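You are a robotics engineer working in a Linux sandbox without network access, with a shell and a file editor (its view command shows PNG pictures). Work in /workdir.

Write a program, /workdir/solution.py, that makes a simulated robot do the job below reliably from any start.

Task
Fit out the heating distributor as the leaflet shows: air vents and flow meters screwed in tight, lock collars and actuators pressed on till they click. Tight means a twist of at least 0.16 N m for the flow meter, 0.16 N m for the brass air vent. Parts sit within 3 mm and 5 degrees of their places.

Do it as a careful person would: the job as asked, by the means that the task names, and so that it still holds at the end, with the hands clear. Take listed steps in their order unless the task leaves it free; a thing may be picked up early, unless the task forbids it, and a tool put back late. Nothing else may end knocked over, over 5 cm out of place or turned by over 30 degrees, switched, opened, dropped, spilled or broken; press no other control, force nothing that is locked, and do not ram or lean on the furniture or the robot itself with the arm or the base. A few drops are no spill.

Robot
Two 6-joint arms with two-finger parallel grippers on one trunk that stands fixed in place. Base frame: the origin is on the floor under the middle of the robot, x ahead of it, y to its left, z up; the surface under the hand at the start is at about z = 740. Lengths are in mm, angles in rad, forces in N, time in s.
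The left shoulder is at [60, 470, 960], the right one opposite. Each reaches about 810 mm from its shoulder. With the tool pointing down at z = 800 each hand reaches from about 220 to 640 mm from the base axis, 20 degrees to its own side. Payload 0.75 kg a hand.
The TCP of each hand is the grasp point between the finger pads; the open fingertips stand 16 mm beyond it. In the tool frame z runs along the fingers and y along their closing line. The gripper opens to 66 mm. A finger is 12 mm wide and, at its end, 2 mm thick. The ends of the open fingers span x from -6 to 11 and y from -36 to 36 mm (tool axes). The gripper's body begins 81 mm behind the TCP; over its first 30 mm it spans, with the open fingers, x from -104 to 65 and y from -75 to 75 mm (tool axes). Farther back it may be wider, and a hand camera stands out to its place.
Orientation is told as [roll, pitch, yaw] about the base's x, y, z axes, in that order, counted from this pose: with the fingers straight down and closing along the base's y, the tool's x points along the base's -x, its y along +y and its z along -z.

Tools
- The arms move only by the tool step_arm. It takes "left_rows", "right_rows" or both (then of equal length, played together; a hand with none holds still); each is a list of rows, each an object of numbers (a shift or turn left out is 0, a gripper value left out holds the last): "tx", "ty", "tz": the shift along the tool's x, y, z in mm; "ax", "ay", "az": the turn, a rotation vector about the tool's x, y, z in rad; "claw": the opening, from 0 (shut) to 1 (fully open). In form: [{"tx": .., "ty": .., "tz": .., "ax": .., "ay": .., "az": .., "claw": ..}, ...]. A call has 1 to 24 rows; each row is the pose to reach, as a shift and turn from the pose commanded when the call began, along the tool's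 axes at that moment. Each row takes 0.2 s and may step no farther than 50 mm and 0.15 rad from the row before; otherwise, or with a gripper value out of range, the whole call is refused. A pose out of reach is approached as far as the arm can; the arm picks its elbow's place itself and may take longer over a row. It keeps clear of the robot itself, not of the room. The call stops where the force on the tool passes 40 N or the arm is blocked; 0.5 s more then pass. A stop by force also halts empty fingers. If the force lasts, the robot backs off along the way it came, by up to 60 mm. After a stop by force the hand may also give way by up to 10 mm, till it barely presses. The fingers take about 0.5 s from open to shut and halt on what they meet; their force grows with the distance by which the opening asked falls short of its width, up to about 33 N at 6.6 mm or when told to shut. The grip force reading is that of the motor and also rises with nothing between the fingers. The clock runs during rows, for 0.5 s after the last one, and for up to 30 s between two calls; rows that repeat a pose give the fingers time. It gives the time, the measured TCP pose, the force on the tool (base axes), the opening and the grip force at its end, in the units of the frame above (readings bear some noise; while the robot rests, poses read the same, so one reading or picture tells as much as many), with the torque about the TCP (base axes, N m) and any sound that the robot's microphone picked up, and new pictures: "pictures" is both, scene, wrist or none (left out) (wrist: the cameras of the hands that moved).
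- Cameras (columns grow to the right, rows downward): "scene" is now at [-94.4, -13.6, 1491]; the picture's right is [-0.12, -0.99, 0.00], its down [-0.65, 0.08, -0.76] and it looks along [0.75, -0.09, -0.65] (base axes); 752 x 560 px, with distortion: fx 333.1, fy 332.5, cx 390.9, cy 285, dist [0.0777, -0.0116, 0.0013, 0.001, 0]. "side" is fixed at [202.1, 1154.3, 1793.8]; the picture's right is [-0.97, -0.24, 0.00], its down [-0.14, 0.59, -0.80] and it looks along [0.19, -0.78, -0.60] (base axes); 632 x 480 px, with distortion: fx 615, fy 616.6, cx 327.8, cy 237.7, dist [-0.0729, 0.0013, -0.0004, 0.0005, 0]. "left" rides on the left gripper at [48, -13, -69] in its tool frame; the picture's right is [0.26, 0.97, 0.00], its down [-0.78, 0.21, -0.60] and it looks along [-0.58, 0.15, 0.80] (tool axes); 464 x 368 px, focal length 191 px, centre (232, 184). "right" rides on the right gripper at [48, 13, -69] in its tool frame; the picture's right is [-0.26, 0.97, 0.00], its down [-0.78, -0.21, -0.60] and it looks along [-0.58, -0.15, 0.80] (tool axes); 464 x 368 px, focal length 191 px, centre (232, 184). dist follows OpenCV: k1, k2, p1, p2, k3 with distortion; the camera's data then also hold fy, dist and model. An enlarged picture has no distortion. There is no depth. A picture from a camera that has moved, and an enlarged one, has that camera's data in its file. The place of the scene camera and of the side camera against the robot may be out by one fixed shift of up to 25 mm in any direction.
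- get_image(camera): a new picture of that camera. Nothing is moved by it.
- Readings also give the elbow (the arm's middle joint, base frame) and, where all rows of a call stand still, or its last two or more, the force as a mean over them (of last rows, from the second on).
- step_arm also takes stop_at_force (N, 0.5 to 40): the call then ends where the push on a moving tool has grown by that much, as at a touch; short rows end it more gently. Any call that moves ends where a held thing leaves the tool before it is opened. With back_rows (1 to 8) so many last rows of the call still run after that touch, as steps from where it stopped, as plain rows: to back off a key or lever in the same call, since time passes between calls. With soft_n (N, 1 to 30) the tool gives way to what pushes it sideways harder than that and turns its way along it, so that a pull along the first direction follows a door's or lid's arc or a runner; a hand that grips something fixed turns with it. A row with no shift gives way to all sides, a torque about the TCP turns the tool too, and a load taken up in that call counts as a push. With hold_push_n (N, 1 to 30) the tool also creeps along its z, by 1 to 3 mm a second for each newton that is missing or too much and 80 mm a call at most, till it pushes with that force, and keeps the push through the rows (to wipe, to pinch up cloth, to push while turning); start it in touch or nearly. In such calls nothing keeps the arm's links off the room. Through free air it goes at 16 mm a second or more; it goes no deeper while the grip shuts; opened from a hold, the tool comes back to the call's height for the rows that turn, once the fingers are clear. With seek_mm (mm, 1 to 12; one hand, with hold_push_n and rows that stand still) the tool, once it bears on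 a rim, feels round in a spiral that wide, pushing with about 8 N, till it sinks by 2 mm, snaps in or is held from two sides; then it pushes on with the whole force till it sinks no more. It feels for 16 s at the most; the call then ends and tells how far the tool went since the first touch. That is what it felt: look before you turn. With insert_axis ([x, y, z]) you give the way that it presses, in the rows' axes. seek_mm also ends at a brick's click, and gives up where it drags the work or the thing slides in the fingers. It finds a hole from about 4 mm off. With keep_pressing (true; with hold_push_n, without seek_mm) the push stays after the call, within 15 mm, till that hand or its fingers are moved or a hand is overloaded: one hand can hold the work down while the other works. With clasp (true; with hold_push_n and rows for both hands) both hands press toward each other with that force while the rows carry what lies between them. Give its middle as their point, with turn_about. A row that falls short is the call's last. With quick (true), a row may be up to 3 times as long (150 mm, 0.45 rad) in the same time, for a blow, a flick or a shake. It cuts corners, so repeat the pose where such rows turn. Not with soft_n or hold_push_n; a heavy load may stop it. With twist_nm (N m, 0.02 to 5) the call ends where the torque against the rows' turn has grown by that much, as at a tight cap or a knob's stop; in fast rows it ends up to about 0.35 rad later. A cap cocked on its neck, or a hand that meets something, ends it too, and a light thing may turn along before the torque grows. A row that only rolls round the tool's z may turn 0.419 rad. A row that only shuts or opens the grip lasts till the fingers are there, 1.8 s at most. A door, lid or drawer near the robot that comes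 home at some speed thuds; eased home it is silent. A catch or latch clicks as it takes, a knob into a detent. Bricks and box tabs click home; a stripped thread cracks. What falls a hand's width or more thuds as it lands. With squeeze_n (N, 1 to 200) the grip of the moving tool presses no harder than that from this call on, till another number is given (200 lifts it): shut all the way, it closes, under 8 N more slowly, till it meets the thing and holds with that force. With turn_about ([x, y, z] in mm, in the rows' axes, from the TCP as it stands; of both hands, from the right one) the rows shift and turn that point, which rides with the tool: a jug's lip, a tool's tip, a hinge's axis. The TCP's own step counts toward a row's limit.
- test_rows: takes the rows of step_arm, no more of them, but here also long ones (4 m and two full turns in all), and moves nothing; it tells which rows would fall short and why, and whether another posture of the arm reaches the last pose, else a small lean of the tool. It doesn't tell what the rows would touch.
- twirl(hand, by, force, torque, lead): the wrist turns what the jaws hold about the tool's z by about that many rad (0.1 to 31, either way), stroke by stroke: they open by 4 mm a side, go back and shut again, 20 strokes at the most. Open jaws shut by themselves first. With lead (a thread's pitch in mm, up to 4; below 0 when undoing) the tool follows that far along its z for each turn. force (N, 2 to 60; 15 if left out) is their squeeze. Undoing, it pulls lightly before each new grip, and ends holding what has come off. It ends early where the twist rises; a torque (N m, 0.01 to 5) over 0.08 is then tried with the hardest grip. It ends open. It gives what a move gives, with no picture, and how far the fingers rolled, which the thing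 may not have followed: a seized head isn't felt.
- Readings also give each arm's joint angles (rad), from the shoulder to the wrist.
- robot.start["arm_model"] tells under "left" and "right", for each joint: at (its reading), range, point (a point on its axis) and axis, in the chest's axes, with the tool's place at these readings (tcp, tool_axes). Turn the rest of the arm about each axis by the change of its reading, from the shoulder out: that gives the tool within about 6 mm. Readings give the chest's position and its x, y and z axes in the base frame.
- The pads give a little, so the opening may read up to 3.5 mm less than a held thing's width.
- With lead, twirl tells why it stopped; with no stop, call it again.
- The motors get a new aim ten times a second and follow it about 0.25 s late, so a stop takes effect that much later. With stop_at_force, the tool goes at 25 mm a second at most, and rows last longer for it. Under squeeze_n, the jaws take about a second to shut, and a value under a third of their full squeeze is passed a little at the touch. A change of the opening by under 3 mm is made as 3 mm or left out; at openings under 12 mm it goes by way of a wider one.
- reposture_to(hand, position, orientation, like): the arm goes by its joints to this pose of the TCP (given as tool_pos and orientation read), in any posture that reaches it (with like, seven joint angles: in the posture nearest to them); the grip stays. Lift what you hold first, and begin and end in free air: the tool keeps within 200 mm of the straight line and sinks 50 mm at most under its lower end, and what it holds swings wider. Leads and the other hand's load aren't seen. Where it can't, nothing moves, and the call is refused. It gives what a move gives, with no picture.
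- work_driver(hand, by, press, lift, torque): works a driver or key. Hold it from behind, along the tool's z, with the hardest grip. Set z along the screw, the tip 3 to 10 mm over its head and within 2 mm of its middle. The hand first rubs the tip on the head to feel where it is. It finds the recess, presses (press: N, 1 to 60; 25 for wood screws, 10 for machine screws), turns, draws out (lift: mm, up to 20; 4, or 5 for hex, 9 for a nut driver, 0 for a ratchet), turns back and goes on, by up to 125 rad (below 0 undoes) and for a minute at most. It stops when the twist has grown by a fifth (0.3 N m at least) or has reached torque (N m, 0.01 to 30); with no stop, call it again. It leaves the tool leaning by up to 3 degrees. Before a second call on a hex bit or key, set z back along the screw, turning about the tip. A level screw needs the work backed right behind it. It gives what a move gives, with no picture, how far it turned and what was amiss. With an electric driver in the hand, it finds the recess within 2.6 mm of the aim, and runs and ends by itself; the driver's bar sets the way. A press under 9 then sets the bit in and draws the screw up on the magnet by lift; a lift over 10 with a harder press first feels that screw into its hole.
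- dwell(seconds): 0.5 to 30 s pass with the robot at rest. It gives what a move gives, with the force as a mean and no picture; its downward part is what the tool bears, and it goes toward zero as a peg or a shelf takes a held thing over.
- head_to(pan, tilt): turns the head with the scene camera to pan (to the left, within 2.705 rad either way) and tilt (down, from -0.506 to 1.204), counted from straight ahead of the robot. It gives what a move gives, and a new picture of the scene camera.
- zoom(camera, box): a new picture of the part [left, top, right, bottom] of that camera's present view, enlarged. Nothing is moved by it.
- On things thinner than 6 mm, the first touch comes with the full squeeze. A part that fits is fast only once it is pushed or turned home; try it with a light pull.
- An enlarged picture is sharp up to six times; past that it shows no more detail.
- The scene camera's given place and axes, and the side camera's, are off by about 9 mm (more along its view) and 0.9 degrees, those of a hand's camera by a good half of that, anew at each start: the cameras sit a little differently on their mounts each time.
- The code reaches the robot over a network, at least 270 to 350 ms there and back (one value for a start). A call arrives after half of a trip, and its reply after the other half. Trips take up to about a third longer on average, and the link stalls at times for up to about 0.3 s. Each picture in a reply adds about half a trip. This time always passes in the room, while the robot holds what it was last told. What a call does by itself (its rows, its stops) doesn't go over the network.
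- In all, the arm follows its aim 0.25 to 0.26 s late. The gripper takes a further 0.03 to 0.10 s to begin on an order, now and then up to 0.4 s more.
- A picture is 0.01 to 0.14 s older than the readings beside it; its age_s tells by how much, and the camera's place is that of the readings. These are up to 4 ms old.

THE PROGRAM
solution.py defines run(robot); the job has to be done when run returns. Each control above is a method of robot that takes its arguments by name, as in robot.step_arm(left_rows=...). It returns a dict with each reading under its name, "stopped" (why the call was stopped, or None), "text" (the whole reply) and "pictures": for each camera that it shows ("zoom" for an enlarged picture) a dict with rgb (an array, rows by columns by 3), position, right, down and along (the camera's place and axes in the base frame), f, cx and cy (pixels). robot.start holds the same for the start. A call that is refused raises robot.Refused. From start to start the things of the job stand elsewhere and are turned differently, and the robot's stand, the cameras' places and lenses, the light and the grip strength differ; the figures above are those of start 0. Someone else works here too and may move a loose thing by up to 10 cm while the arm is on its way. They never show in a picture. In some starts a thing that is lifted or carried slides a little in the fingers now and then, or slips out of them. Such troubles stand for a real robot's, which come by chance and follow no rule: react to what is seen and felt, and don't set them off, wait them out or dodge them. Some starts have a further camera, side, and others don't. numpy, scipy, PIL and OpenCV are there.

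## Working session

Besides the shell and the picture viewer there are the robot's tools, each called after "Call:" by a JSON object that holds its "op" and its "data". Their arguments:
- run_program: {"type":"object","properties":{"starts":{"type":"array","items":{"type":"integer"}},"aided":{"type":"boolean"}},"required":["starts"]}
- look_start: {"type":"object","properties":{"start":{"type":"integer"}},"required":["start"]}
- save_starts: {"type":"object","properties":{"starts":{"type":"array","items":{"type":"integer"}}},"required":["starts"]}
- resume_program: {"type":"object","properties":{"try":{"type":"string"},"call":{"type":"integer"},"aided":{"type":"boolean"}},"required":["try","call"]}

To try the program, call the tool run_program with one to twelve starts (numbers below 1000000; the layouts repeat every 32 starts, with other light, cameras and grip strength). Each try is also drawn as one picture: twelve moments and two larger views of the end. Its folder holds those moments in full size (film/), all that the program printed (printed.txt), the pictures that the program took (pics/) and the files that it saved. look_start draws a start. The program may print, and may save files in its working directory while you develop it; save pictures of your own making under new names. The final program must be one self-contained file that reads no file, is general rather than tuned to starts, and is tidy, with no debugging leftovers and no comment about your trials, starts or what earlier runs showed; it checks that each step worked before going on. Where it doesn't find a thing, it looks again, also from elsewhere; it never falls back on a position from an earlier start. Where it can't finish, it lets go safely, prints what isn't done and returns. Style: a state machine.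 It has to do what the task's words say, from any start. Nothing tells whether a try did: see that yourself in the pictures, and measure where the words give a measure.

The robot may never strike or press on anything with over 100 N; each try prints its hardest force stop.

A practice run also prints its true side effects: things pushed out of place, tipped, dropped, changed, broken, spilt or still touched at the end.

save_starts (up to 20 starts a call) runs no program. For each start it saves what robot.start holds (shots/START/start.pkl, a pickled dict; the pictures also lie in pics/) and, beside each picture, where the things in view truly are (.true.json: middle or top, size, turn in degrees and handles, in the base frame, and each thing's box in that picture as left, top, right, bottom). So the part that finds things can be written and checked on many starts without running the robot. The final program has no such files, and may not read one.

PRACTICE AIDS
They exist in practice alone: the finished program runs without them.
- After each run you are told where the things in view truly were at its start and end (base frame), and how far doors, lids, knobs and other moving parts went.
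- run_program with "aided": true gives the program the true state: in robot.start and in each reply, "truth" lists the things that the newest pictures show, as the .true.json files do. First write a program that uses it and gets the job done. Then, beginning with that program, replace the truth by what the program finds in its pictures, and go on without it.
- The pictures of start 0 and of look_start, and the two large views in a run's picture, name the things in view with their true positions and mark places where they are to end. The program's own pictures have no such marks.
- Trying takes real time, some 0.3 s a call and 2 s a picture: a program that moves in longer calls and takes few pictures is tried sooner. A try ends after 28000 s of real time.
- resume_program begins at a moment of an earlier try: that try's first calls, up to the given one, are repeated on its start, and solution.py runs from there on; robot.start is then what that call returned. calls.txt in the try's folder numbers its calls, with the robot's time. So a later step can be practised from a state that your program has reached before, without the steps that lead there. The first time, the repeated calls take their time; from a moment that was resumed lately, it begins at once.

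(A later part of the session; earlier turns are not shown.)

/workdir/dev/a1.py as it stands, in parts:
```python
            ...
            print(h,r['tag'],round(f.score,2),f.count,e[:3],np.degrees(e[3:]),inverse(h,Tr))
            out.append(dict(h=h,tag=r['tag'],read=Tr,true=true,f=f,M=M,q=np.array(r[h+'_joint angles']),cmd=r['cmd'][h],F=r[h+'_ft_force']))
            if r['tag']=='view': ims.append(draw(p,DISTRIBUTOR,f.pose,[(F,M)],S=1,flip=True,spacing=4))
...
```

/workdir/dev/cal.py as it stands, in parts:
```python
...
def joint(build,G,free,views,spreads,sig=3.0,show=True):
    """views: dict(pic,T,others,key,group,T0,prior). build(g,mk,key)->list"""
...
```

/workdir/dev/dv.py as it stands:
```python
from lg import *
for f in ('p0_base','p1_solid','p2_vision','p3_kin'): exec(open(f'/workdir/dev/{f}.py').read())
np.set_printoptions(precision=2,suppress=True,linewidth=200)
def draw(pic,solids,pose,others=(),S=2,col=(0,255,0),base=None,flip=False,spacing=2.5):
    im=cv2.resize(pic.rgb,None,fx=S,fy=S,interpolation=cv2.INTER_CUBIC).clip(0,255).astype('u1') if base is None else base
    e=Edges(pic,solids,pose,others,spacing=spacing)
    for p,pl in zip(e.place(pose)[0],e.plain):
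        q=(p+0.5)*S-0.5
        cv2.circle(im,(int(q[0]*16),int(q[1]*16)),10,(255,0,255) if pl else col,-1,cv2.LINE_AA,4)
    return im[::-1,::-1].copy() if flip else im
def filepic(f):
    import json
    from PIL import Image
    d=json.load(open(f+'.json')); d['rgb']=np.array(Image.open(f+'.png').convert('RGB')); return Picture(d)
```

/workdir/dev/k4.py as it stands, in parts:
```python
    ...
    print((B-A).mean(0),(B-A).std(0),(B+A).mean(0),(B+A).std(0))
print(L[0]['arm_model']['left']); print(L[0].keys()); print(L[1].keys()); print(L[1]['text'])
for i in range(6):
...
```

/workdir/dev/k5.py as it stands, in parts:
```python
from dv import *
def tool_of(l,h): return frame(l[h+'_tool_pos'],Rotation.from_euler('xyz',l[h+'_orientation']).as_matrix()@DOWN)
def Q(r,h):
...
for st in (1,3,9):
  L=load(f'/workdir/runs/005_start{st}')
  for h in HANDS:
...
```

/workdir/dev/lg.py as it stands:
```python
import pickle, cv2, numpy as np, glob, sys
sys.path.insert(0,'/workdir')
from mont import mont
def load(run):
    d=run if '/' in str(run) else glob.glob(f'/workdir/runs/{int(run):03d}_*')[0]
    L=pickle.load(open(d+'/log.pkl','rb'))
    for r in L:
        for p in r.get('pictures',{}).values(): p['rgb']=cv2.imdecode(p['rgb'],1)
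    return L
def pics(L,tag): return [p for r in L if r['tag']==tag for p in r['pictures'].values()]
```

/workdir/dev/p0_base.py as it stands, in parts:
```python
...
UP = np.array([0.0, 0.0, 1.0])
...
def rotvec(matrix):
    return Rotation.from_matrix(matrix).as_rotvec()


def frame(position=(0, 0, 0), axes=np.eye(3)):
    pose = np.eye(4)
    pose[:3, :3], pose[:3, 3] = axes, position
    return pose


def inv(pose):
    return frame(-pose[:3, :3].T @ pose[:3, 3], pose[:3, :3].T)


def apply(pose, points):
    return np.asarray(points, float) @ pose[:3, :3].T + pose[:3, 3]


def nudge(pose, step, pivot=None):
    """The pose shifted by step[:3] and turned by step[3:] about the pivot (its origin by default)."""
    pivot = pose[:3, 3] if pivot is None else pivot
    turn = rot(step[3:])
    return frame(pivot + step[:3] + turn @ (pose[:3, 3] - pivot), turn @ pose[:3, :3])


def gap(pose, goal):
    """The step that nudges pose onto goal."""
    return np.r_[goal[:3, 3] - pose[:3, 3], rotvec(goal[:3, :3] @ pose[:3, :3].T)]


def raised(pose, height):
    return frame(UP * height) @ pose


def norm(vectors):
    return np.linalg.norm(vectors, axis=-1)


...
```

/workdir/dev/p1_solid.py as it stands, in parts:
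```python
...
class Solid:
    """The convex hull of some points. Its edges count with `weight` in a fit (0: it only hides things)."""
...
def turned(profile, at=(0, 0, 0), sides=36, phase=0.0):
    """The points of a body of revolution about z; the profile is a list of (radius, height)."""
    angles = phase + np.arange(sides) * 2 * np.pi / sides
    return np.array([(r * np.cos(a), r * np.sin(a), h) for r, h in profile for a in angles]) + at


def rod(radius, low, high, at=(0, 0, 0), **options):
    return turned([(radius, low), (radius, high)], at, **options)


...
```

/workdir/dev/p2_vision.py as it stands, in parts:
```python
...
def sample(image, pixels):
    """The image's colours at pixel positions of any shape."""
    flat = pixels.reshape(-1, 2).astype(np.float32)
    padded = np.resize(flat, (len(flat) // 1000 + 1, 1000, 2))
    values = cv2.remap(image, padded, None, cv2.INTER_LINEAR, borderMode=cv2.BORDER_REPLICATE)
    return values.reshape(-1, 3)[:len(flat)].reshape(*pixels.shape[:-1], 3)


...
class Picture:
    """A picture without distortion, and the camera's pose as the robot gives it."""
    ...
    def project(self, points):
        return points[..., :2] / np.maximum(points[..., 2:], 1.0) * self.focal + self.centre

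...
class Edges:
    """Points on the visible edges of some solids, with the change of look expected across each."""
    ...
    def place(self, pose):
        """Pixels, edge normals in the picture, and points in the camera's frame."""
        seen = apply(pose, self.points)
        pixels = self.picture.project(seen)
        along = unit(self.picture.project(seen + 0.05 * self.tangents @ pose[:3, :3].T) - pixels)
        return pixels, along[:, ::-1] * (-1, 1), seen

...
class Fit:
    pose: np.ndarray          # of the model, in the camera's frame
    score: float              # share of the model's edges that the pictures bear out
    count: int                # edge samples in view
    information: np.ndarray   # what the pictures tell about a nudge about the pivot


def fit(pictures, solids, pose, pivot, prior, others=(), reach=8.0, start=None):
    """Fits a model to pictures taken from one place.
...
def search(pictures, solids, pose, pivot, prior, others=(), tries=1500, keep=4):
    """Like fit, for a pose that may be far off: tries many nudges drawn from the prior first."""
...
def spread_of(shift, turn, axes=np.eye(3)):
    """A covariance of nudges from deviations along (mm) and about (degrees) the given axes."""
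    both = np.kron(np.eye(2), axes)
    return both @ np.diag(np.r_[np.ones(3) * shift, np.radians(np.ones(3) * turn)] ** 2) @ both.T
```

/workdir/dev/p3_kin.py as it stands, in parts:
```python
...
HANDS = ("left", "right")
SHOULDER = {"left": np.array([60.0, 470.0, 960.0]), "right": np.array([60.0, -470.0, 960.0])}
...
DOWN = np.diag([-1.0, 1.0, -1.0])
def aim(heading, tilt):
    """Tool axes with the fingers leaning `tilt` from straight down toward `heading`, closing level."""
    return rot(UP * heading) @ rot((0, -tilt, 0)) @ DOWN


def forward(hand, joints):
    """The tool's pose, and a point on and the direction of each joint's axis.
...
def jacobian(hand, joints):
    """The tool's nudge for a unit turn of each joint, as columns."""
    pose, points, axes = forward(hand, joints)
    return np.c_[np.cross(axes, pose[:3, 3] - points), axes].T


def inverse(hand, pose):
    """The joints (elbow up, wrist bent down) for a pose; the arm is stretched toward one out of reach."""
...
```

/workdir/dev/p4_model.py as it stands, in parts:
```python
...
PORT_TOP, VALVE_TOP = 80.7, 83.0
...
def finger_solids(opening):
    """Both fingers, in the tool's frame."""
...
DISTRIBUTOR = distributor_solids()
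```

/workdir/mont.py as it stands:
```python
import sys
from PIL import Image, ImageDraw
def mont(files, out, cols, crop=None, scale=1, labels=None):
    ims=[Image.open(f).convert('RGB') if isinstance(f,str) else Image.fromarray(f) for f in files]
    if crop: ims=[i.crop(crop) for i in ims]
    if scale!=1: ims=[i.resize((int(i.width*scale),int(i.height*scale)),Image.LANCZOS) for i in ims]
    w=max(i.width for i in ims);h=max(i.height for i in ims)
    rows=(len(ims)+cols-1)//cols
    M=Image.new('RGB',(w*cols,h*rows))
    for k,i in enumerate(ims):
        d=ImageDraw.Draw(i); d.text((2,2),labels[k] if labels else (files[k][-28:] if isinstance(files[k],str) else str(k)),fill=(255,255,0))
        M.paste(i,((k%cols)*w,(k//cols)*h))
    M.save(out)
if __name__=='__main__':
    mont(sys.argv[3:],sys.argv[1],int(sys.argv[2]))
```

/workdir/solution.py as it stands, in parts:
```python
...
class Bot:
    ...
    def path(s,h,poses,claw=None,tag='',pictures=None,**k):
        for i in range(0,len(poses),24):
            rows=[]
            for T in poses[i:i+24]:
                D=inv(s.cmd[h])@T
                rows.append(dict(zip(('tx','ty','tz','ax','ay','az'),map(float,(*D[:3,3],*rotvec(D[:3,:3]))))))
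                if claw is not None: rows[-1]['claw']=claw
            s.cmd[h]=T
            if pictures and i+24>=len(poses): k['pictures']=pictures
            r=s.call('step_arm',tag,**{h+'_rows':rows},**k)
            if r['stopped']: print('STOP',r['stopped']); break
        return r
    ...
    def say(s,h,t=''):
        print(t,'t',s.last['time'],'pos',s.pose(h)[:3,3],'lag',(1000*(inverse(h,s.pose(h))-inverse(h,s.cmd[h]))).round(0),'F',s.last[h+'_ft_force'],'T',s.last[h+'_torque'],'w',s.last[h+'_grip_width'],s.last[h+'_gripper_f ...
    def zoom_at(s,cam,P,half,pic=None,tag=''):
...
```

```bash
cd /workdir/dev; cat > k6.py <<'EOF'
from dv import *
def tool_of(l,h): return frame(l[h+'_tool_pos'],Rotation.from_euler('xyz',l[h+'_orientation']).as_matrix()@DOWN)
for st in (1,3,9):
  L=load(f'/workdir/runs/005_start{st}')
  for h in HANDS:
    T0=tool_of(L[0],h); E=frame(T0[:3,3],DOWN)@inv(T0)
    print(st,h)
    R=[r for j in range(6) for r in [r for r in L if r['tag']==f'j{j}'][27*HANDS.index(h):][:27]]
    lag=np.array([(inverse(h,tool_of(r,h))-inverse(h,E@r['cmd'][h])) for r in R])
    tau=np.array([jacobian(h,inverse(h,tool_of(r,h))).T@np.r_[np.array(r[h+'_ft_force'])/1000,r[h+'_torque']] for r in R])
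    for j in range(6):
        A=np.c_[lag[:,j],np.ones(len(R))]; c=np.linalg.lstsq(A,tau[:,j],rcond=None)[0]
        print('  j',j,'K %.1f zero lag %.1f mrad'%(c[0],-c[1]/c[0]*1000),'tau range',np.percentile(tau[:,j],[2,50,98]),'resid %.3f'%np.std(A@c-tau[:,j]))
    if st==1 and h=='left':
        for j in (1,2,4): print(np.c_[lag[27*j:27*j+27,j]*1000,tau[27*j:27*j+27,j]].T)
EOF
python3 k6.py
```

```text
1 left
  j 0 K 50.0 zero lag -0.9 mrad tau range [-0.69 -0.02  0.75] resid 0.352
  j 1 K 30.7 zero lag 8.7 mrad tau range [-2.5   0.05  1.95] resid 1.113
  j 2 K 266.9 zero lag -9.0 mrad tau range [-3.34  0.52  4.43] resid 1.816
  j 3 K 3.3 zero lag 1.5 mrad tau range [-0.16 -0.02  0.16] resid 0.086
  j 4 K 101.7 zero lag 12.8 mrad tau range [-2.21  0.45  2.8 ] resid 1.206
  j 5 K 1.9 zero lag 7.8 mrad tau range [-0.07 -0.01  0.05] resid 0.030
[[ 5.46 -3.51 -7.76 -4.3  -6.39 -4.76 -2.31  3.54  8.64 12.76 18.02 23.15 27.81 33.6  37.68 41.15 44.88 45.83 44.35 48.84 48.22 39.21 29.76 19.75  8.21 -1.69 -7.29]
 [ 0.75 -0.24 -2.11 -0.33 -2.1  -1.21 -1.21  1.03 -0.88 -0.07 -0.23  0.35  1.85  0.91  3.18  2.52  1.82  1.3   0.51  0.34  0.23 -0.07 -0.66  1.37  0.98 -1.85 -0.62]]
[[ -3.28  -9.41  -6.86  -4.89  -8.3   -9.61  -7.9   -1.09   1.31   0.44   2.73  -5.27  -1.     4.24  -2.2   -8.35  -4.29  -0.11   2.07  -0.14  -0.5   -4.41 -14.52 -15.03 -18.85  -9.77 -10.52]
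 [ -2.21  -2.24  -2.65   0.45  -2.66  -2.32  -1.15   4.53   4.49   3.19   4.45   3.97   1.04   3.42   4.35   3.56   3.1    4.25   3.34   1.83   3.71   2.75   1.67  -2.62  -1.48  -1.12  -3.01]]
[[ 7.74 10.95  5.68 18.68 14.17 20.38 15.52 20.78 21.97 29.99 26.55 20.6  22.01 19.3  23.26 17.01 21.27 23.41 27.44 19.93 21.96 24.71 11.26 13.28 19.49 12.71 15.71]
 [-0.26  0.21 -1.18  1.16  0.09  2.44  0.12  1.33  0.6   1.28  1.58 -0.98 -0.02 -1.89 -0.33 -1.46  0.92  0.24  1.31 -0.51  0.5   0.67 -0.42  0.35  1.45 -0.31  1.64]]
1 right
  j 0 K 70.4 zero lag -1.4 mrad tau range [-0.73  0.09  0.75] resid 0.340
  j 1 K 41.1 zero lag 6.7 mrad tau range [-2.04  0.31  2.36] resid 1.018
  j 2 K 205.6 zero lag -1.6 mrad tau range [-3.38  0.23  3.85] resid 1.720
  j 3 K -2.2 zero lag 11.4 mrad tau range [-0.17  0.03  0.18] resid 0.083
  j 4 K 120.0 zero lag 15.1 mrad tau range [-2.38 -0.01  2.44] resid 1.084
  j 5 K 1.9 zero lag -5.5 mrad tau range [-0.06  0.01  0.08] resid 0.034
3 left
  j 0 K 59.1 zero lag -0.4 mrad tau range [-0.68  0.02  0.7 ] resid 0.364
  j 1 K 40.6 zero lag 7.7 mrad tau range [-2.18 -0.03  2.05] resid 1.010
  j 2 K 75.8 zero lag -9.0 mrad tau range [-2.78  0.17  4.  ] resid 1.790
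  j 3 K 3.9 zero lag -0.1 mrad tau range [-0.21 -0.    0.17] resid 0.092
  j 4 K 93.1 zero lag 13.6 mrad tau range [-1.86  0.21  2.65] resid 1.048
  j 5 K 2.7 zero lag 4.5 mrad tau range [-0.07 -0.01  0.05] resid 0.033
3 right
  j 0 K 56.4 zero lag -5.2 mrad tau range [-0.69  0.03  0.76] resid 0.351
  j 1 K 47.6 zero lag 4.7 mrad tau range [-1.75  0.2   2.56] resid 0.987
  j 2 K 92.5 zero lag -14.9 mrad tau range [-2.65  0.22  3.64] resid 1.716
  j 3 K 4.3 zero lag 21.8 mrad tau range [-0.15  0.02  0.19] resid 0.081
  j 4 K 83.6 zero lag 31.9 mrad tau range [-1.95  0.15  2.29] resid 1.017
  j 5 K 0.0 zero lag -336.9 mrad tau range [-0.06  0.01  0.08] resid 0.038
9 left
  j 0 K 68.2 zero lag -0.3 mrad tau range [-0.55  0.03  0.69] resid 0.310
  j 1 K 34.5 zero lag 13.5 mrad tau range [-1.92 -0.05  1.75] resid 0.952
  j 2 K 112.2 zero lag -9.9 mrad tau range [-2.49  0.35  3.43] resid 1.652
  j 3 K 2.2 zero lag 18.1 mrad tau range [-0.17 -0.02  0.15] resid 0.076
  j 4 K 62.9 zero lag 11.5 mrad tau range [-1.69  0.19  2.15] resid 0.990
  j 5 K 0.8 zero lag 8.7 mrad tau range [-0.06 -0.01  0.05] resid 0.028
9 right
  j 0 K 55.0 zero lag -1.0 mrad tau range [-0.76  0.01  0.65] resid 0.342
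  j 1 K 42.2 zero lag 10.0 mrad tau range [-2.19  0.09  2.75] resid 1.166
  j 2 K 201.9 zero lag -6.3 mrad tau range [-3.3   0.04  4.29] resid 1.803
  j 3 K 2.4 zero lag -2.2 mrad tau range [-0.18  0.02  0.17] resid 0.082
  j 4 K 95.5 zero lag 13.9 mrad tau range [-2.26 -0.11  2.79] resid 1.178
  j 5 K -0.1 zero lag 61.9 mrad tau range [-0.06  0.01  0.07] resid 0.032
```

```bash
cd /workdir/dev; cat >> p4_model.py <<'EOF'


@dataclass
class Kind:
    """A kind of part. Heights count from its foot."""
    name: str
    solids: list
    radius: float
    height: float
    grip_radius: float


VENT = Kind("air vent", [Solid(rod(8.3, 0, 11), "brass"), Solid(rod(10.5, 11, 21.9, sides=12), "brass", 0),
                         Solid(turned([(16.2, 21.9), (16.2, 59.5), (4.4, 62)]), "brass"), Solid(rod(4.4, 62, 70.3), "black")],
            16.2, 72, 16.2)
METER = Kind("flow meter", [Solid(rod(10, 0, 10.6), "brass"), Solid(rod(12.9, 10.6, 27), "black"), Solid(rod(6.5, 27, 74), "glass", 0.5)],
             12.9, 74, 12.9)
COLLAR = Kind("lock collar", [Solid(rod(17.3, 0, 25.5), "red"), Solid(rod(7.5, 25.5, 25.55), "hole")], 17.3, 25.5, 17.3)
ACTUATOR = Kind("actuator", [Solid(rod(19.8, 0, 9.7), "grey"), Solid(turned([(21.2, 9.7), (21.2, 48.8), (19.5, 51.5)]), "white"),
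                             Solid(rod(10.7, 51.5, 54.2), "blue")], 21.2, 54.2, 21.2)
EOF
cat > p5_arm.py <<'EOF'

# ---------------------------------------------------------------------------
# An arm: where its hand truly is, and moves that allow for its friction
# ---------------------------------------------------------------------------

OPEN = 66.0
SLACK = np.array([0.003, 0.021, 0.004, 0.003, 0.003, 0.004])   # half the dead band of each joint
ROW_KEYS = ("tx", "ty", "tz", "ax", "ay", "az")


class Arm:
    """A Kalman filter keeps the arm's errors: a nudge of its shoulder, its joints' offsets, a nudge of its camera."""

    def __init__(self, robot, hand):
        self.robot, self.hand = robot, hand
        self.read(robot.start)
        self.nominal_mount = inv(self.reading) @ Picture(robot.start["pictures"][hand]).given
        self.errors = np.zeros(18)
        self.doubt = np.diag(np.r_[15, 15, 3, 0.005, 0.005, 0.02, 0.015, 0.015, 0.015, 0.05, 0.05, 0.03,
                                   4, 4, 6, 0.007, 0.007, 0.007] ** 2)
        self.seen_at = self.joints
        self.command = frame(self.reading[:3, 3], self.reading[:3, :3])
        self.sag, self.way = np.zeros(6), np.zeros(6)

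    def read(self, reply):
        self.reply = reply
        axes = Rotation.from_euler("xyz", reply[f"{self.hand}_orientation"]).as_matrix() @ DOWN
        self.reading = frame(reply[f"{self.hand}_tool_pos"], axes)
        self.joints = inverse(self.hand, self.reading)
        self.width = reply[f"{self.hand}_grip_width"]
        self.force = np.array(reply[f"{self.hand}_ft_force"])
        self.torque = np.array(reply[f"{self.hand}_torque"])
        return reply

    def tool(self, joints=None, errors=None):
        """Where the tool truly is at these joint readings."""
        joints, errors = self.joints if joints is None else joints, self.errors if errors is None else errors
        return nudge(forward(self.hand, joints + errors[6:12])[0], errors[:6], SHOULDER[self.hand])

    def mount(self, errors=None):
        return nudge(self.nominal_mount, (self.errors if errors is None else errors)[12:])

    def camera(self, errors=None):
        return self.tool(errors=errors) @ self.mount(errors)

    def joints_for(self, pose):
        """The joint readings at which the tool truly has this pose."""
        return inverse(self.hand, inv(nudge(np.eye(4), self.errors[:6], SHOULDER[self.hand])) @ pose) - self.errors[6:12]

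    def fingers(self):
        """The fingers as a body in the camera's frame."""
        return finger_solids(self.width), inv(self.mount())

    def learn(self, pictures, solids, predict, centre, others, least):
        """Fits a model whose pose in the camera's frame is predict(errors), and updates the errors by it."""
        def linearised(errors):
            pose = predict(errors)
            miss = lambda other: np.r_[apply(other, centre) - apply(pose, centre), gap(pose, other)[3:]]
            return pose, miss, np.array([miss(predict(errors + step)) * 1e4 for step in np.eye(18) * 1e-4]).T

        self.doubt[6:12, 6:12] += np.eye(6) * 0.002 ** 2 * min(1.0, norm(self.joints - self.seen_at))
        self.seen_at = self.joints
        floor = spread_of(0.3, 0.1)
        pose, _, slope = linearised(self.errors)
        prior = slope @ self.doubt @ slope.T + floor
        pivot = apply(pose, centre)
        if np.sqrt(np.trace(prior[:3, :3])) > 3:
            found = search(pictures, solids, pose, pivot, 1.5 * prior, others, tries=3000)
        else:
            found = fit(pictures, solids, pose, pivot, 9 * prior, others)
        if found.score < least or found.count < 40:
            return None
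        noise, errors = floor + np.linalg.inv(found.information + 0.01 * np.linalg.inv(prior)), self.errors
        for _ in range(3):
            _, miss, slope = linearised(errors)
            gain = self.doubt @ slope.T @ np.linalg.inv(slope @ self.doubt @ slope.T + noise)
            errors = self.errors + gain @ (miss(found.pose) + slope @ (errors - self.errors))
        self.errors, self.doubt = errors, self.doubt - gain @ slope @ self.doubt
        return found

    def run(self, path, opening=None, **options):
        """Goes through a list of joint readings, leading each joint by its dead band."""
        aims, previous = [], self.joints
        for goal in path:
            self.way = np.where(abs(goal - previous) > 0.0008, np.sign(goal - previous), self.way)
            aims.append(forward(self.hand, goal - self.sag + self.way * SLACK)[0])
            previous = goal
        reply = self.send(aims, opening, **options)
        if not reply["stopped"]:
            sag = self.joints - inverse(self.hand, self.command) + self.way * SLACK
            self.sag += (sag - self.sag) * (0.6, 1.0, 0.6, 0.6, 0.6, 0.6)
        return reply

    def send(self, aims, opening=None, **options):
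        """Commands these poses as they are, with rows in between where a step is too long."""
        poses = [self.command]
        for goal in aims:
            origin, step = poses[-1], gap(poses[-1], goal)
            count = int(max(norm(step[:3]) / 48, norm(step[3:]) / 0.145)) + 1
            poses += [nudge(origin, step * (k + 1) / count) for k in range(count)]
        for first in range(1, len(poses), 24):
            steps = [inv(self.command) @ pose for pose in poses[first:first + 24]]
            rows = [dict(zip(ROW_KEYS, np.r_[step[:3, 3], rotvec(step[:3, :3])].tolist())) for step in steps]
            if opening is not None:
                rows[0]["claw"] = opening / OPEN
            reply = self.read(self.robot.step_arm(**{f"{self.hand}_rows": rows}, **options))
            self.command = self.reading if reply["stopped"] else self.command @ steps[-1]
            if reply["stopped"]:
                break
        return reply

    def slide(self, goal, stride=25.0, **options):
        """Moves the tool along a straight line."""
        origin = self.tool()
        step = gap(origin, goal)
        count = int(max(norm(step[:3]) / stride, norm(step[3:]) / 0.12)) + 1
        return self.run([self.joints_for(nudge(origin, step * (k + 1) / count)) for k in range(count)], **options)

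    def swing(self, goal, **options):
        """Moves the tool along a line in the joints."""
        step = self.joints_for(goal) - self.joints
        count = int(abs(step * (3, 3, 2, 1, 1, 1)).max() / 0.14) + 1
        return self.run([self.joints + step * (k + 1) / count for k in range(count)], **options)

    def picture(self):
        return Picture(self.robot.get_image(camera=self.hand)["pictures"][self.hand])
EOF
cat > lib2.py <<'EOF'

import pickle, time
np.set_printoptions(precision=2, suppress=True, linewidth=200)
LOG=[]; TAG=['']
class Spy:
    def __init__(s,robot):
        s._r=robot; s.start=robot.start; s.Refused=robot.Refused; s._rec('start',robot.start,{})
    def _rec(s,name,r,k):
        rec={a:b for a,b in r.items() if a not in('pictures','text','arm_model')}
        rec['pictures']={c:dict(p,rgb=cv2.imencode('.jpg',p['rgb'],[1,95])[1]) for c,p in r.get('pictures',{}).items()}
        rec.update(name=name,args=k,tag=TAG[0],text=r.get('text','')[-400:] if name!='step_arm' else '\n'.join(l for l in r['text'].split('\n') if not l.startswith(('left','right','chest','head','time'))))
        LOG.append(rec)
    def __getattr__(s,name):
        def f(**k):
            r=getattr(s._r,name)(**k); s._rec(name,r,k)
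            if name=='step_arm' and LOG[-1]['text'].strip(): print('   >>',len(LOG)-1,LOG[-1]['text'][:300].replace('\n',' | '))
            return r
        return f
def tag(t): TAG[0]=t
def note(**k): LOG[-1].setdefault('notes',{}).update(k)
def zoom_px(robot,cam,size,uv,half):
    W,H=size; w=max(half,W/12); hh=w*H/W; u=np.clip(uv[0],w,W-w); v=np.clip(uv[1],hh,H-hh)
    return robot.zoom(camera=cam,box=[float(u-w),float(v-hh),float(u+w),float(v+hh)])['pictures']['zoom']
def zoom_at(robot,cam,c,P,half):
    d=np.array(P)-c['position']; z=d@c['along']
    return zoom_px(robot,cam,c['rgb'].shape[1::-1],(c['cx']+c['f']*(d@c['right'])/z,c['cy']+c['f']*(d@c['down'])/z),half*c['f']/z)
def say(a,t='',goal=None):
    e='' if goal is None else gap(goal,a.tool())*[1,1,1,57.3,57.3,57.3]
    tau=jacobian(a.hand,a.joints).T@np.r_[a.force/1000,a.torque]
    print(len(LOG)-1,t,'t',a.reply['time'],a.tool()[:3,3].round(1),'err',e,'lag',(1000*(a.joints-inverse(a.hand,a.command))).round(0),'F',a.force,'T',a.torque,'roll %.2f'%tau[5],'w',a.width,a.reply[a.hand+'_gripper_force'])
def run(robot):
    try: main(Spy(robot))
    finally: pickle.dump(LOG,open('log.pkl','wb'))
EOF
cat > e4.py <<'EOF'

W=frame((550.2,-9.9,740))
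def calib(a,others=()):
    p=a.picture()
    f=a.learn([p],DISTRIBUTOR,lambda e:inv(a.camera(e))@W,np.array([0,0,60.]),[a.fingers(),*others],0.2)
    g=a.learn([p],finger_solids(a.width),lambda e:inv(a.mount(e)),np.zeros(3),[],0.4)
    print('calib',f and (round(f.score,2),f.count),g and round(g.score,2),a.errors*np.r_[1,1,1,[1000]*9,1,1,1,[1000]*3])
    note(cam=a.camera(),tool=a.tool(),width=a.width)
    return p
def find(a,kind,at,sig=4):
    p=a.picture(); C=a.camera(); T=inv(C)@frame(at)
    f=search([p],kind.solids,T,apply(T,[0,0,25]),spread_of([sig,sig,1],0.5,C[:3,:3].T),[a.fingers()],tries=600)
    note(cam=C,tool=a.tool(),width=a.width,part=C@f.pose)
    print('find',round(f.score,2),(C@f.pose)[:3,3],(C@f.pose)[:3,2]); return apply(C@f.pose,[0,0,25])-UP*25
def close_up(robot,a,P,half=45):
    p=Picture(robot.start['pictures'][a.hand]); q=apply(inv(a.camera()),P)
    z=Picture(zoom_px(robot,a.hand,p.size,p.project(q),half*p.focal[0]/q[2])); note(cam=a.camera(),tool=a.tool(),width=a.width); return z
def main(robot):
    a=Arm(robot,'left'); r=Arm(robot,'right')
    r.swing(frame([330,-450,1050],aim(0,0)))
    sc=robot.head_to(pan=0,tilt=0.85)['pictures']['scene']
    a.swing(frame([400,200,1000],aim(-.7,0.2)))
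    tag('cal')
    for P,az,t in (((480,60,930),-.8,.4),((470,30,920),-.2,.5),((520,60,920),-1.4,.6)):
        T=frame(P,aim(az,t)); a.swing(T); say(a,'view',T); calib(a)
    tag('pick')
    tilt=.5; az=-0.6; foot=np.array([553,291,751.]); H=26
    a.swing(frame(foot+[-40,0,170],aim(az,tilt)))
    foot=find(a,METER,foot)
    G=frame(foot+UP*H,aim(az,tilt)); back=lambda d:G@frame((0,0,-d))
    a.slide(back(70)); say(a,'pre',back(70)); foot=find(a,METER,foot); G=frame(foot+UP*H,aim(az,tilt))
    for d in (35,15,5,0):
        a.slide(back(d),opening=50); say(a,'app',back(d))
    a.picture(); close_up(robot,a,foot+UP*30,60)
    a.send([a.command]*3,opening=0); say(a,'shut',G)
    a.picture(); close_up(robot,a,foot+UP*30,60)
    a.slide(raised(a.tool(),30),stride=8); say(a,'lift',raised(G,30))
    a.picture(); close_up(robot,a,a.tool()[:3,3],60)
    a.slide(raised(G,130)); say(a,'lift',raised(G,130))
    tag('hand');a.picture(); close_up(robot,a,a.tool()[:3,3]+UP*8,60); close_up(robot,a,a.tool()[:3,3]-UP*15,30)
    port=apply(W,[-50,55,PORT_TOP])
    G=frame(port+UP*H,aim(-.77,tilt))
    tag('port')
    a.swing(raised(G,60)); say(a,'over',raised(G,60))
    for d in (30,15,8):
        a.slide(raised(G,d)); say(a,'down',raised(G,d)); calib(a,[(METER.solids,inv(a.mount())@inv(G)@frame(port))]); close_up(robot,a,port+UP*10,40)
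    zoom_at(robot,'scene',sc,port+UP*30,80)
EOF
cat > mk.sh <<'EOF'
#!/bin/bash
cd /workdir/dev; cat "$@" > ../solution.py
EOF
./mk.sh p0_base.py p1_solid.py p2_vision.py p3_kin.py p4_model.py p5_arm.py lib2.py e4.py; python3 -c "import sys; sys.path.insert(0,'..'); import solution"
```

```text
(no output)
```

Call:
{"op": "run_program", "data": {"starts": [0]}}

```text
start 0: the program ran to its end; ended at 57 s after 41 calls; force stops 0; side effects: hm meter1 is still touched; hm meter1 does not stay where it was left; picture: runs/006_start0/film.png
truly, at the start (base frame, mm): brass air vent middle [624.0, 274.0, 787.0], turned -83.0 degrees; brass air vent middle [632.0, 204.0, 787.0], turned -83.0 degrees; flow meter middle [553.0, 291.0, 788.0], turned -83.0 degrees; flow meter middle [560.0, 231.0, 788.0], turned -83.0 degrees; flow meter middle [567.0, 171.0, 788.0], turned -83.0 degrees; red lock collar middle [491.0, -183.0, 753.0], turned -96.0 degrees; red lock collar middle [489.0, -335.0, 753.0], turned -123.0 degrees; red lock collar middle [386.0, -388.0, 753.0], turned -74.0 degrees; white valve actuator middle [551.0, -188.0, 767.0], turned -98.0 degrees; white valve actuator middle [545.0, -253.0, 767.0], turned -82.0 degrees; white valve actuator middle [583.0, -370.0, 767.0], turned -69.0 degrees
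truly, at the end (base frame, mm): brass air vent middle [624.0, 274.0, 787.0], turned -83.0 degrees; brass air vent middle [632.0, 204.0, 787.0], turned -83.0 degrees; flow meter middle [497.0, 47.0, 864.0], turned -94.0 degrees; flow meter middle [561.0, 231.0, 788.0], turned -83.0 degrees; flow meter middle [568.0, 171.0, 788.0], turned -83.0 degrees; red lock collar middle [491.0, -183.0, 753.0], turned -96.0 degrees; red lock collar middle [489.0, -335.0, 753.0], turned -123.0 degrees; red lock collar middle [386.0, -388.0, 753.0], turned -74.0 degrees; white valve actuator middle [551.0, -188.0, 767.0], turned -98.0 degrees; white valve actuator middle [545.0, -253.0, 767.0], turned -82.0 degrees; white valve actuator middle [583.0, -370.0, 767.0], turned -69.0 degrees; drilled wooden block middle [594.0, 235.0, 751.0], turned -83.0 degrees; leaflet middle [816.0, -91.0, 873.0], turned -101.0 degrees
02  0.16 -0.08] roll 0.04 w 65.9 0.1
find 0.44 [553.45 289.25 751.6 ] [ 0. -0.  1.]
15 app t 33.7 [536.9 301.7 805.6] err [-2.7   3.01 -2.74  0.26  0.59  0.35] lag [  7.  -6.   7.  47.   9. -33.] F [-8.5  3.2  2.4] T [ 0.01  0.24 -0.08] roll 0.01 w 50.0 0.0
16 app t 34.8 [546.2 294.6 789.3] err [-1.31  1.3  -1.5  -0.03  0.26  0.38] lag [  7.  -5.   9.  42.   7. -33.] F [-8.7  2.5  3.9] T [ 0.03  0.2  -0.13] roll 0.07 w 50.0 0.0
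17 app t 35.9 [551.2 290.9 780.7] err [-0.27  0.34 -1.24  0.15 -0.05 -0.12] lag [  6.  -3.   8.  43.   4. -28.] F [-7.5  2.8  4.6] T [ 0.02  0.22 -0.1 ] roll 0.04 w 50.0 0.0
18 app t 36.9 [554.8 289.2 779.5] err [ 1.35 -0.04  1.93  0.05 -0.34 -0.18] lag [  7.  -6.   6.  44.   5. -26.] F [-9.2  3.   6.2] T [-0.07  0.21 -0.11] roll 0.01 w 50.0 0.0
21 shut t 39.6 [555.8 287.9 779.3] err [ 2.36 -1.36  1.68  0.13 -0.51  0.03] lag [  3.  -3.   2.  57.   0. -44.] F [-7.6  2.6  6.5] T [-0.07  0.27 -0.07] roll -0.04 w 24.1 33.0
24 lift t 42.5 [555.  285.8 806.7] err [ 1.53 -3.44 -0.94  0.16 -0.23  0.19] lag [  1.  42.   4.  45.  -2. -34.] F [-1.1 -0.9 -5.8] T [ 0.05 -0.16  0.02] roll 0.05 w 24.1 33.2
27 lift t 45.4 [552.3 286.3 907.8] err [-1.18 -2.92  0.22 -0.4   0.06 -0.22] lag [ -6.  42.   7.  31.  -2. -22.] F [-0.3 -0.1 -6.2] T [-0.07 -0.16  0.07] roll -0.04 w 24.1 33.4
31 over t 50.0 [497.6  45.7 899.8] err [-2.57  0.64 -6.87  0.1   0.71 -0.64] lag [ 3.  4. 18. 17. -9. -4.] F [-11.4   9.6  -1.2] T [-0.12 -0.14  0.05] roll -0.03 w 24.1 32.4
32 down t 51.1 [500.8  44.  879.8] err [ 0.61 -1.09  3.06  0.   -0.03 -0.1 ] lag [  2.   4.  -5.  24.  10. -11.] F [ 1.8 -2.3  1.9] T [ 0.08  0.18 -0.02] roll -0.02 w 24.1 32.9
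calib (np.float64(0.42), 695) 0.58 [  5.12  -1.06  -2.94   2.1   -0.46  -1.65  -0.08   2.45  -7.1    8.18  33.09 -43.22   0.88  -0.66 -10.21  -3.13  -3.4    9.4 ]
35 down t 53.3 [500.9  44.3 861.8] err [ 0.71 -0.78  0.07 -0.05 -0.16  0.03] lag [  2.   7.  -5.  27.   5. -14.] F [ 1.9 -1.7  3.8] T [0.09 0.16 0.01] roll -0.03 w 24.1 33.5
calib (np.float64(0.42), 662) 0.55 [  5.34  -0.96  -3.07   1.67  -0.2   -1.93  -0.19   2.67  -7.32   8.23  33.39 -43.45   0.89  -0.63 -10.3   -2.74  -3.16   9.37]
38 down t 55.6 [499.8  44.1 855.5] err [-0.39 -1.03  0.8  -0.13 -0.23 -0.49] lag [  1.   5.  -2.  28.   1. -10.] F [ 1.5 -2.8  2.8] T [ 0.2   0.11 -0.02] roll 0.05 w 24.1 32.5
calib (np.float64(0.42), 634) 0.55 [  5.88  -0.53  -2.99   1.6   -0.11  -2.65  -0.35   2.43  -6.87   7.86  33.39 -44.3    0.9   -0.64 -10.33  -2.85  -3.12   9.29]
```

```bash
cd /workdir/dev; head -20 ../runs/006_start0/printed.txt; cat > sh.py <<'EOF'
import sys
from lg import *
run=sys.argv[1]; cols=int(sys.argv[2]); scale=float(sys.argv[3])
L=load(run); ims=[];labs=[]
if len(sys.argv)==4:
    for i,r in enumerate(L):
        if r['pictures']: print(i,r['name'],r['tag'],r['args'].get('camera',''),end=' | ')
    sys.exit()
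for k in sys.argv[4:]:
    r=L[int(k)]
    for c,p in r['pictures'].items():
        im=p['rgb']; cam=r['args'].get('camera',c)
        if cam in('left','right'): im=im[::-1,::-1].copy()
        im=cv2.resize(im,(int(464*scale),int(464*scale*im.shape[0]/im.shape[1])),interpolation=cv2.INTER_AREA)
        ims.append(im); labs.append(f"{k} {r['tag']}")
mont(ims,'/workdir/m.png',cols,labels=labs)
EOF
python3 sh.py 6 1 1; python3 sh.py 6 3 1.15 19 20 23 26 28 29 30 40 41
```

```text
5 view t 15.8 [478.7  62.4 924.9] err [-1.3   2.4  -5.1   1.11  0.33 -0.24] lag [-1.  6. 11. 24. 11. -9.] F [-10.    9.8  -0.6] T [0.15 0.23 0.02] roll -0.04 w 65.9 0.1
calib (np.float64(0.45), 725) 0.73 [  0.36  -6.76  -0.08   0.46   0.12   7.84   4.49   3.7    2.16   1.16  20.49 -23.27   0.83  -0.9  -10.03  -5.09  -3.2    7.97]
7 view t 20.2 [470.9  30.6 917.4] err [ 0.91  0.57 -2.56  0.07  0.01 -0.26] lag [ 2.  8. 14. 14. -1.  4.] F [-8.5 12.2 -1.4] T [-0.03  0.03 -0.01] roll -0.01 w 65.9 0.0
calib (np.float64(0.48), 869) 0.74 [  2.53  -3.32  -1.46   0.69   0.02   2.83   2.67   3.95  -5.45   4.15  28.94 -34.06   0.9   -0.83 -10.06  -5.05  -4.24   8.43]
9 view t 25.2 [521.5  60.8 922.4] err [ 1.52  0.83  2.45  0.27 -0.44  0.14] lag [ -5.   5.   7.  31.   4. -13.] F [-12.    8.   -0.3] T [ 0.15  0.15 -0.12] roll 0.03 w 65.9 0.0
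calib (np.float64(0.46), 632) 0.7 [  4.8   -1.73  -2.24   1.89   0.09  -1.02  -1.17   0.61  -5.18   9.01  33.98 -42.34   0.87  -0.69 -10.13  -3.6   -3.43   9.46]
find 0.49 [554.72 289.18 751.03] [-0. -0.  1.]
13 pre t 31.8 [528.1 310.5 839.6] err [1.12 2.34 1.16 0.36 0.09 0.23] lag [ -1.  -6. -11.  45.  11. -29.] F [ 2.1 -2.2  4.1] T [ 0.02  0.16 -0.08] roll 0.04 w 65.9 0.1
find 0.44 [553.45 289.25 751.6 ] [ 0. -0.  1.]
15 app t 33.7 [536.9 301.7 805.6] err [-2.7   3.01 -2.74  0.26  0.59  0.35] lag [  7.  -6.   7.  47.   9. -33.] F [-8.5  3.2  2.4] T [ 0.01  0.24 -0.08] roll 0.01 w 50.0 0.0
16 app t 34.8 [546.2 294.6 789.3] err [-1.31  1.3  -1.5  -0.03  0.26  0.38] lag [  7.  -5.   9.  42.   7. -33.] F [-8.7  2.5  3.9] T [ 0.03  0.2  -0.13] roll 0.07 w 50.0 0.0
17 app t 35.9 [551.2 290.9 780.7] err [-0.27  0.34 -1.24  0.15 -0.05 -0.12] lag [  6.  -3.   8.  43.   4. -28.] F [-7.5  2.8  4.6] T [ 0.02  0.22 -0.1 ] roll 0.04 w 50.0 0.0
18 app t 36.9 [554.8 289.2 779.5] err [ 1.35 -0.04  1.93  0.05 -0.34 -0.18] lag [  7.  -6.   6.  44.   5. -26.] F [-9.2  3.   6.2] T [-0.07  0.21 -0.11] roll 0.01 w 50.0 0.0
21 shut t 39.6 [555.8 287.9 779.3] err [ 2.36 -1.36  1.68  0.13 -0.51  0.03] lag [  3.  -3.   2.  57.   0. -44.] F [-7.6  2.6  6.5] T [-0.07  0.27 -0.07] roll -0.04 w 24.1 33.0
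24 lift t 42.5 [555.  285.8 806.7] err [ 1.53 -3.44 -0.94  0.16 -0.23  0.19] lag [  1.  42.   4.  45.  -2. -34.] F [-1.1 -0.9 -5.8] T [ 0.05 -0.16  0.02] roll 0.05 w 24.1 33.2
27 lift t 45.4 [552.3 286.3 907.8] err [-1.18 -2.92  0.22 -0.4   0.06 -0.22] lag [ -6.  42.   7.  31.  -2. -22.] F [-0.3 -0.1 -6.2] T [-0.07 -0.16  0.07] roll -0.04 w 24.1 33.4
31 over t 50.0 [497.6  45.7 899.8] err [-2.57  0.64 -6.87  0.1   0.71 -0.64] lag [ 3.  4. 18. 17. -9. -4.] F [-11.4   9.6  -1.2] T [-0.12 -0.14  0.05] roll -0.03 w 24.1 32.4
32 down t 51.1 [500.8  44.  879.8] err [ 0.61 -1.09  3.06  0.   -0.03 -0.1 ] lag [  2.   4.  -5.  24.  10. -11.] F [ 1.8 -2.3  1.9] T [ 0.08  0.18 -0.02] roll -0.02 w 24.1 32.9
calib (np.float64(0.42), 695) 0.58 [  5.12  -1.06  -2.94   2.1   -0.46  -1.65  -0.08   2.45  -7.1    8.18  33.09 -43.22   0.88  -0.66 -10.21  -3.13  -3.4    9.4 ]
35 down t 53.3 [500.9  44.3 861.8] err [ 0.71 -0.78  0.07 -0.05 -0.16  0.03] lag [  2.   7.  -5.  27.   5. -14.] F [ 1.9 -1.7  3.8] T [0.09 0.16 0.01] roll -0.03 w 24.1 33.5
0 start   | 2 head_to   | 6 get_image cal left | 8 get_image cal left | 10 get_image cal left | 12 get_image pick left | 14 get_image pick left | 19 get_image pick left | 20 zoom pick left | 22 get_image pick left | 23 zoom pick left | 25 get_image pick left | 26 zoom pick left | 28 get_image hand left | 29 zoom hand left | 30 zoom hand left | 33 get_image port left | 34 zoom port left | 36 get_image port left | 37 zoom port left | 39 get_image port left | 40 zoom port left | 41 zoom port scene | 
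```

View /workdir/m.png

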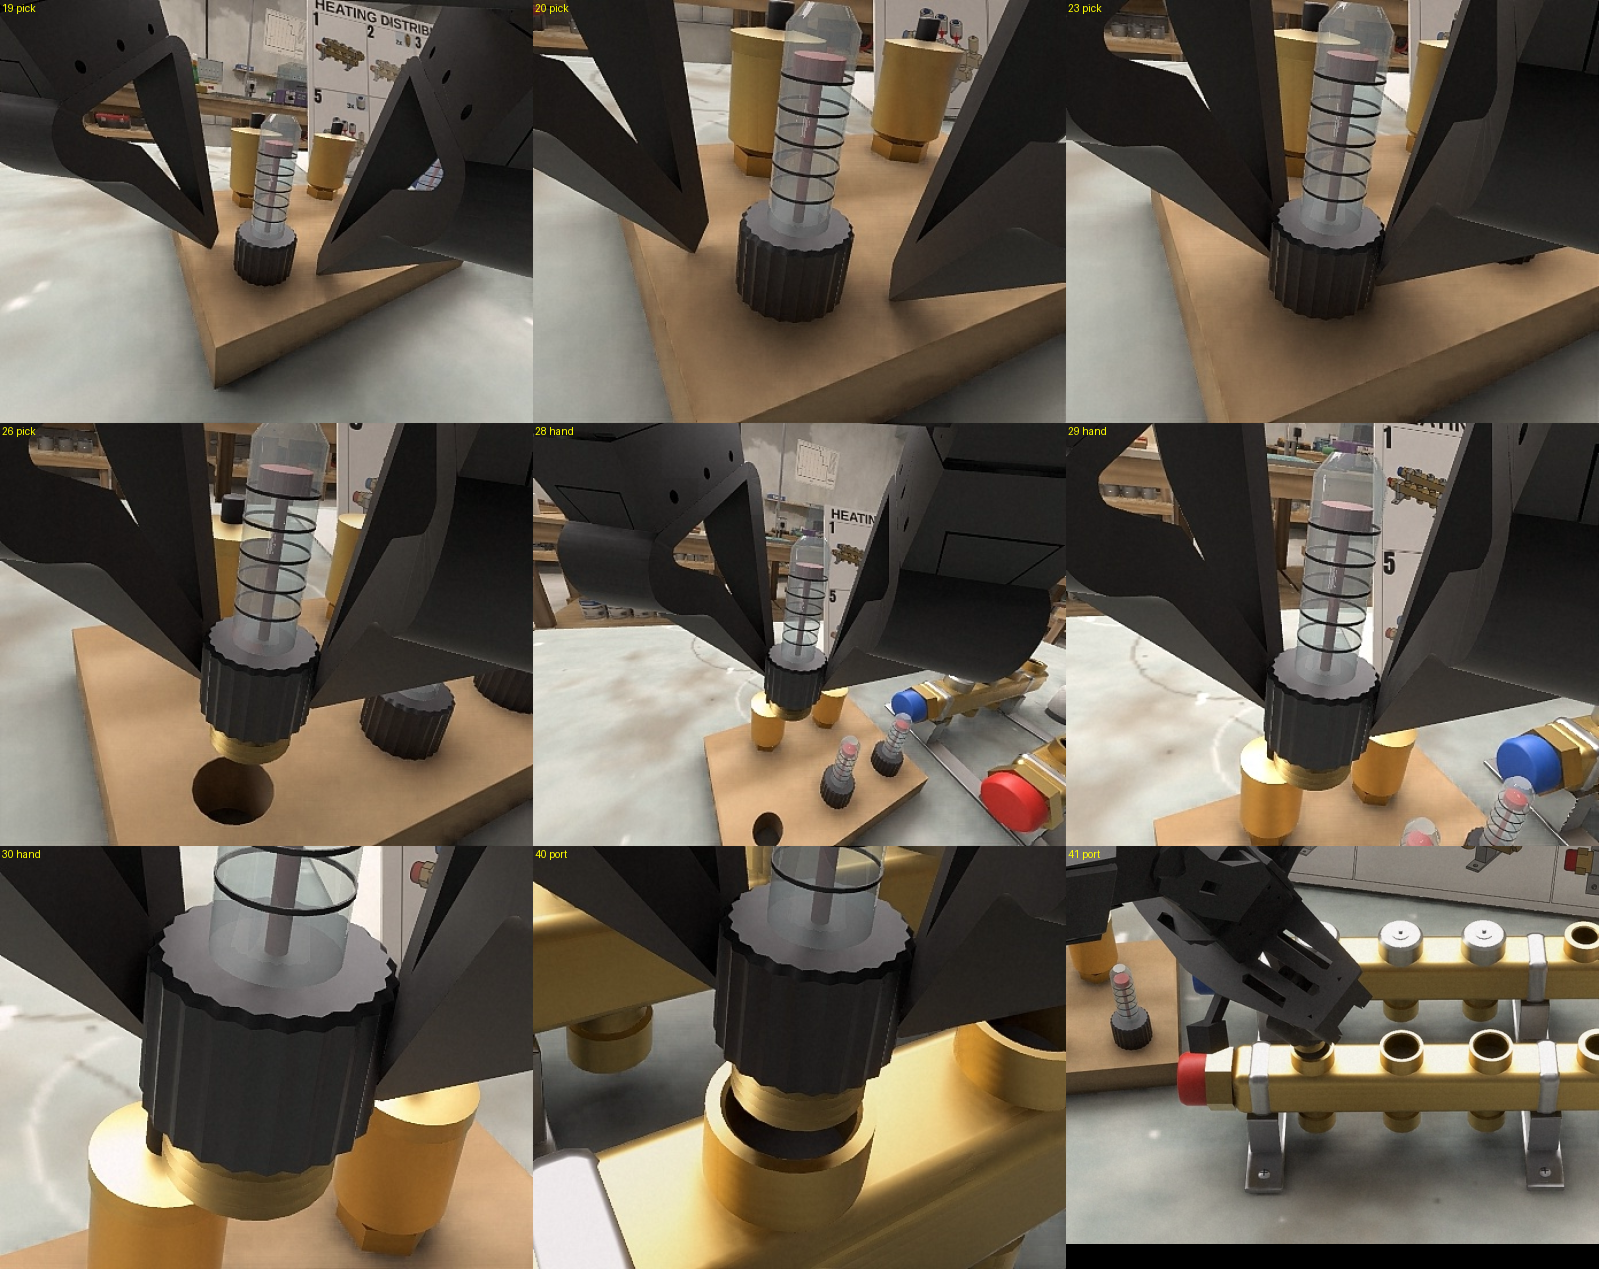

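```bash
cd /workdir/dev; cat > dv.py <<'EOF'
from lg import *
for f in ('p0_base','p1_solid','p2_vision','p3_kin','p4_model'): exec(open(f'/workdir/dev/{f}.py').read())
np.set_printoptions(precision=2,suppress=True,linewidth=200)
def draw(pic,solids,pose,others=(),S=2,col=(0,255,0),base=None,flip=False,spacing=2.5):
    im=cv2.resize(pic.rgb,None,fx=S,fy=S,interpolation=cv2.INTER_CUBIC).clip(0,255).astype('u1') if base is None else base
    e=Edges(pic,solids,pose,others,spacing=spacing)
    for p,pl in zip(e.place(pose)[0],e.plain):
        q=(p+0.5)*S-0.5
        cv2.circle(im,(int(q[0]*16),int(q[1]*16)),10,(255,0,255) if pl else col,-1,cv2.LINE_AA,4)
    return im[::-1,::-1].copy() if flip else im
def filepic(f):
    import json
    from PIL import Image
    d=json.load(open(f+'.json')); d['rgb']=np.array(Image.open(f+'.png').convert('RGB')); return Picture(d)
def P(r): return Picture(list(r['pictures'].values())[0])
EOF
cat > c4.py <<'EOF'
from cal import *
L=load(6)
G=dict(sr=9.3,sc=.8,k0=11,kr=12.9,k1=27,kc=.7,gr=6.5,g1=68,g2=74,gt=4,fr=5.3,f0=58,f1=63)
def build(g,mk,key=None):
    g=type('G',(),g)
    return [mk(turned([(g.sr-g.sc,0),(g.sr,g.sc),(g.sr,g.k0)]),'brass'),mk(rod(g.kr,g.k0,g.k1),'black'),mk(turned([(g.gr,g.k1),(g.gr,g.g1),(g.gt,g.g2)]),'glass',.5)]
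views=[]; S=build(G,Solid)
for i in (26,29,30,34,37,40):
    n=L[i]['notes']; p=P(L[i]); M=inv(n['cam'])@n['tool']; F=[(finger_solids(n['width']+1.5),M)]
    T=M@inv(frame((2.4,-1.4,28),aim(-.6,.5)))
    f=search([p],S,T,M[:3,3],spread_of([2,.3,2],[.5,2,.5],M[:3,:3]),F)
    print(i,f.score,(inv(M)@f.pose)[:3,3],(inv(M)@f.pose)[:3,2])
    views.append(dict(pic=p,T=f.pose,others=F))
    views[-1].update(T0=T,prior=spread_of([3,.3,3],[.5,3,.5],M[:3,:3]),pivot=M[:3,3])
joint(build,G,['sr','k0','k1','gr','g1','g2','gt'],views,(4,4,3,3,2,2,1.5,1.5,1,1))
S=build(G,Solid)
mont([draw(v['pic'],S,v['T'],v['others'],S=1.5,flip=True,spacing=4) for v in (views[0],views[1],views[2],views[5])],'../m.png',2)
for v in views: print((inv(M)@v['T'])[:3,3],(inv(M)@v['T'])[:3,2])
EOF
python3 c4.py
```

```text
26 0.3237713787639665 [16.27 -0.33 22.48] [-0.47  0.   -0.88]
29 0.3548215007079068 [16.4  -0.26 22.03] [-0.47  0.   -0.88]
30 0.28738154417375783 [16.46 -0.5  21.87] [-0.47  0.01 -0.88]
34 0.3988242914920614 [16.26  0.04 23.41] [-0.48 -0.   -0.87]
37 0.26357799517695596 [16.45 -0.08 22.77] [-0.49 -0.01 -0.87]
40 0.2834361214807617 [16.3  -0.01 23.07] [-0.48 -0.01 -0.88]
4 0.486 1.1 | 4 0.503 0.73 | 3 0.491 0.23 | 3 0.494 0.09 | 2 0.472 0.27 | 2 0.473 0.11 | 1.5 0.45 0.14 | 1.5 0.448 0.06 | 1 0.406 0.15 | 1 0.409 0.09 | 
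sr=10.00~0.04, k0=10.52~0.10, k1=26.84~0.11, gr=6.89~0.04, g1=68.86~0.29, g2=74.22~0.30, gt=2.43~0.40
[15.66 -0.01 22.66] [-0.46 -0.01 -0.89]
[15.73 -0.03 22.54] [-0.46 -0.01 -0.89]
[15.72 -0.04 22.41] [-0.46 -0.01 -0.89]
[15.71 -0.05 22.71] [-0.46 -0.   -0.89]
[15.7  -0.02 22.64] [-0.46 -0.01 -0.89]
[15.66 -0.06 22.63] [-0.46 -0.01 -0.89]
```

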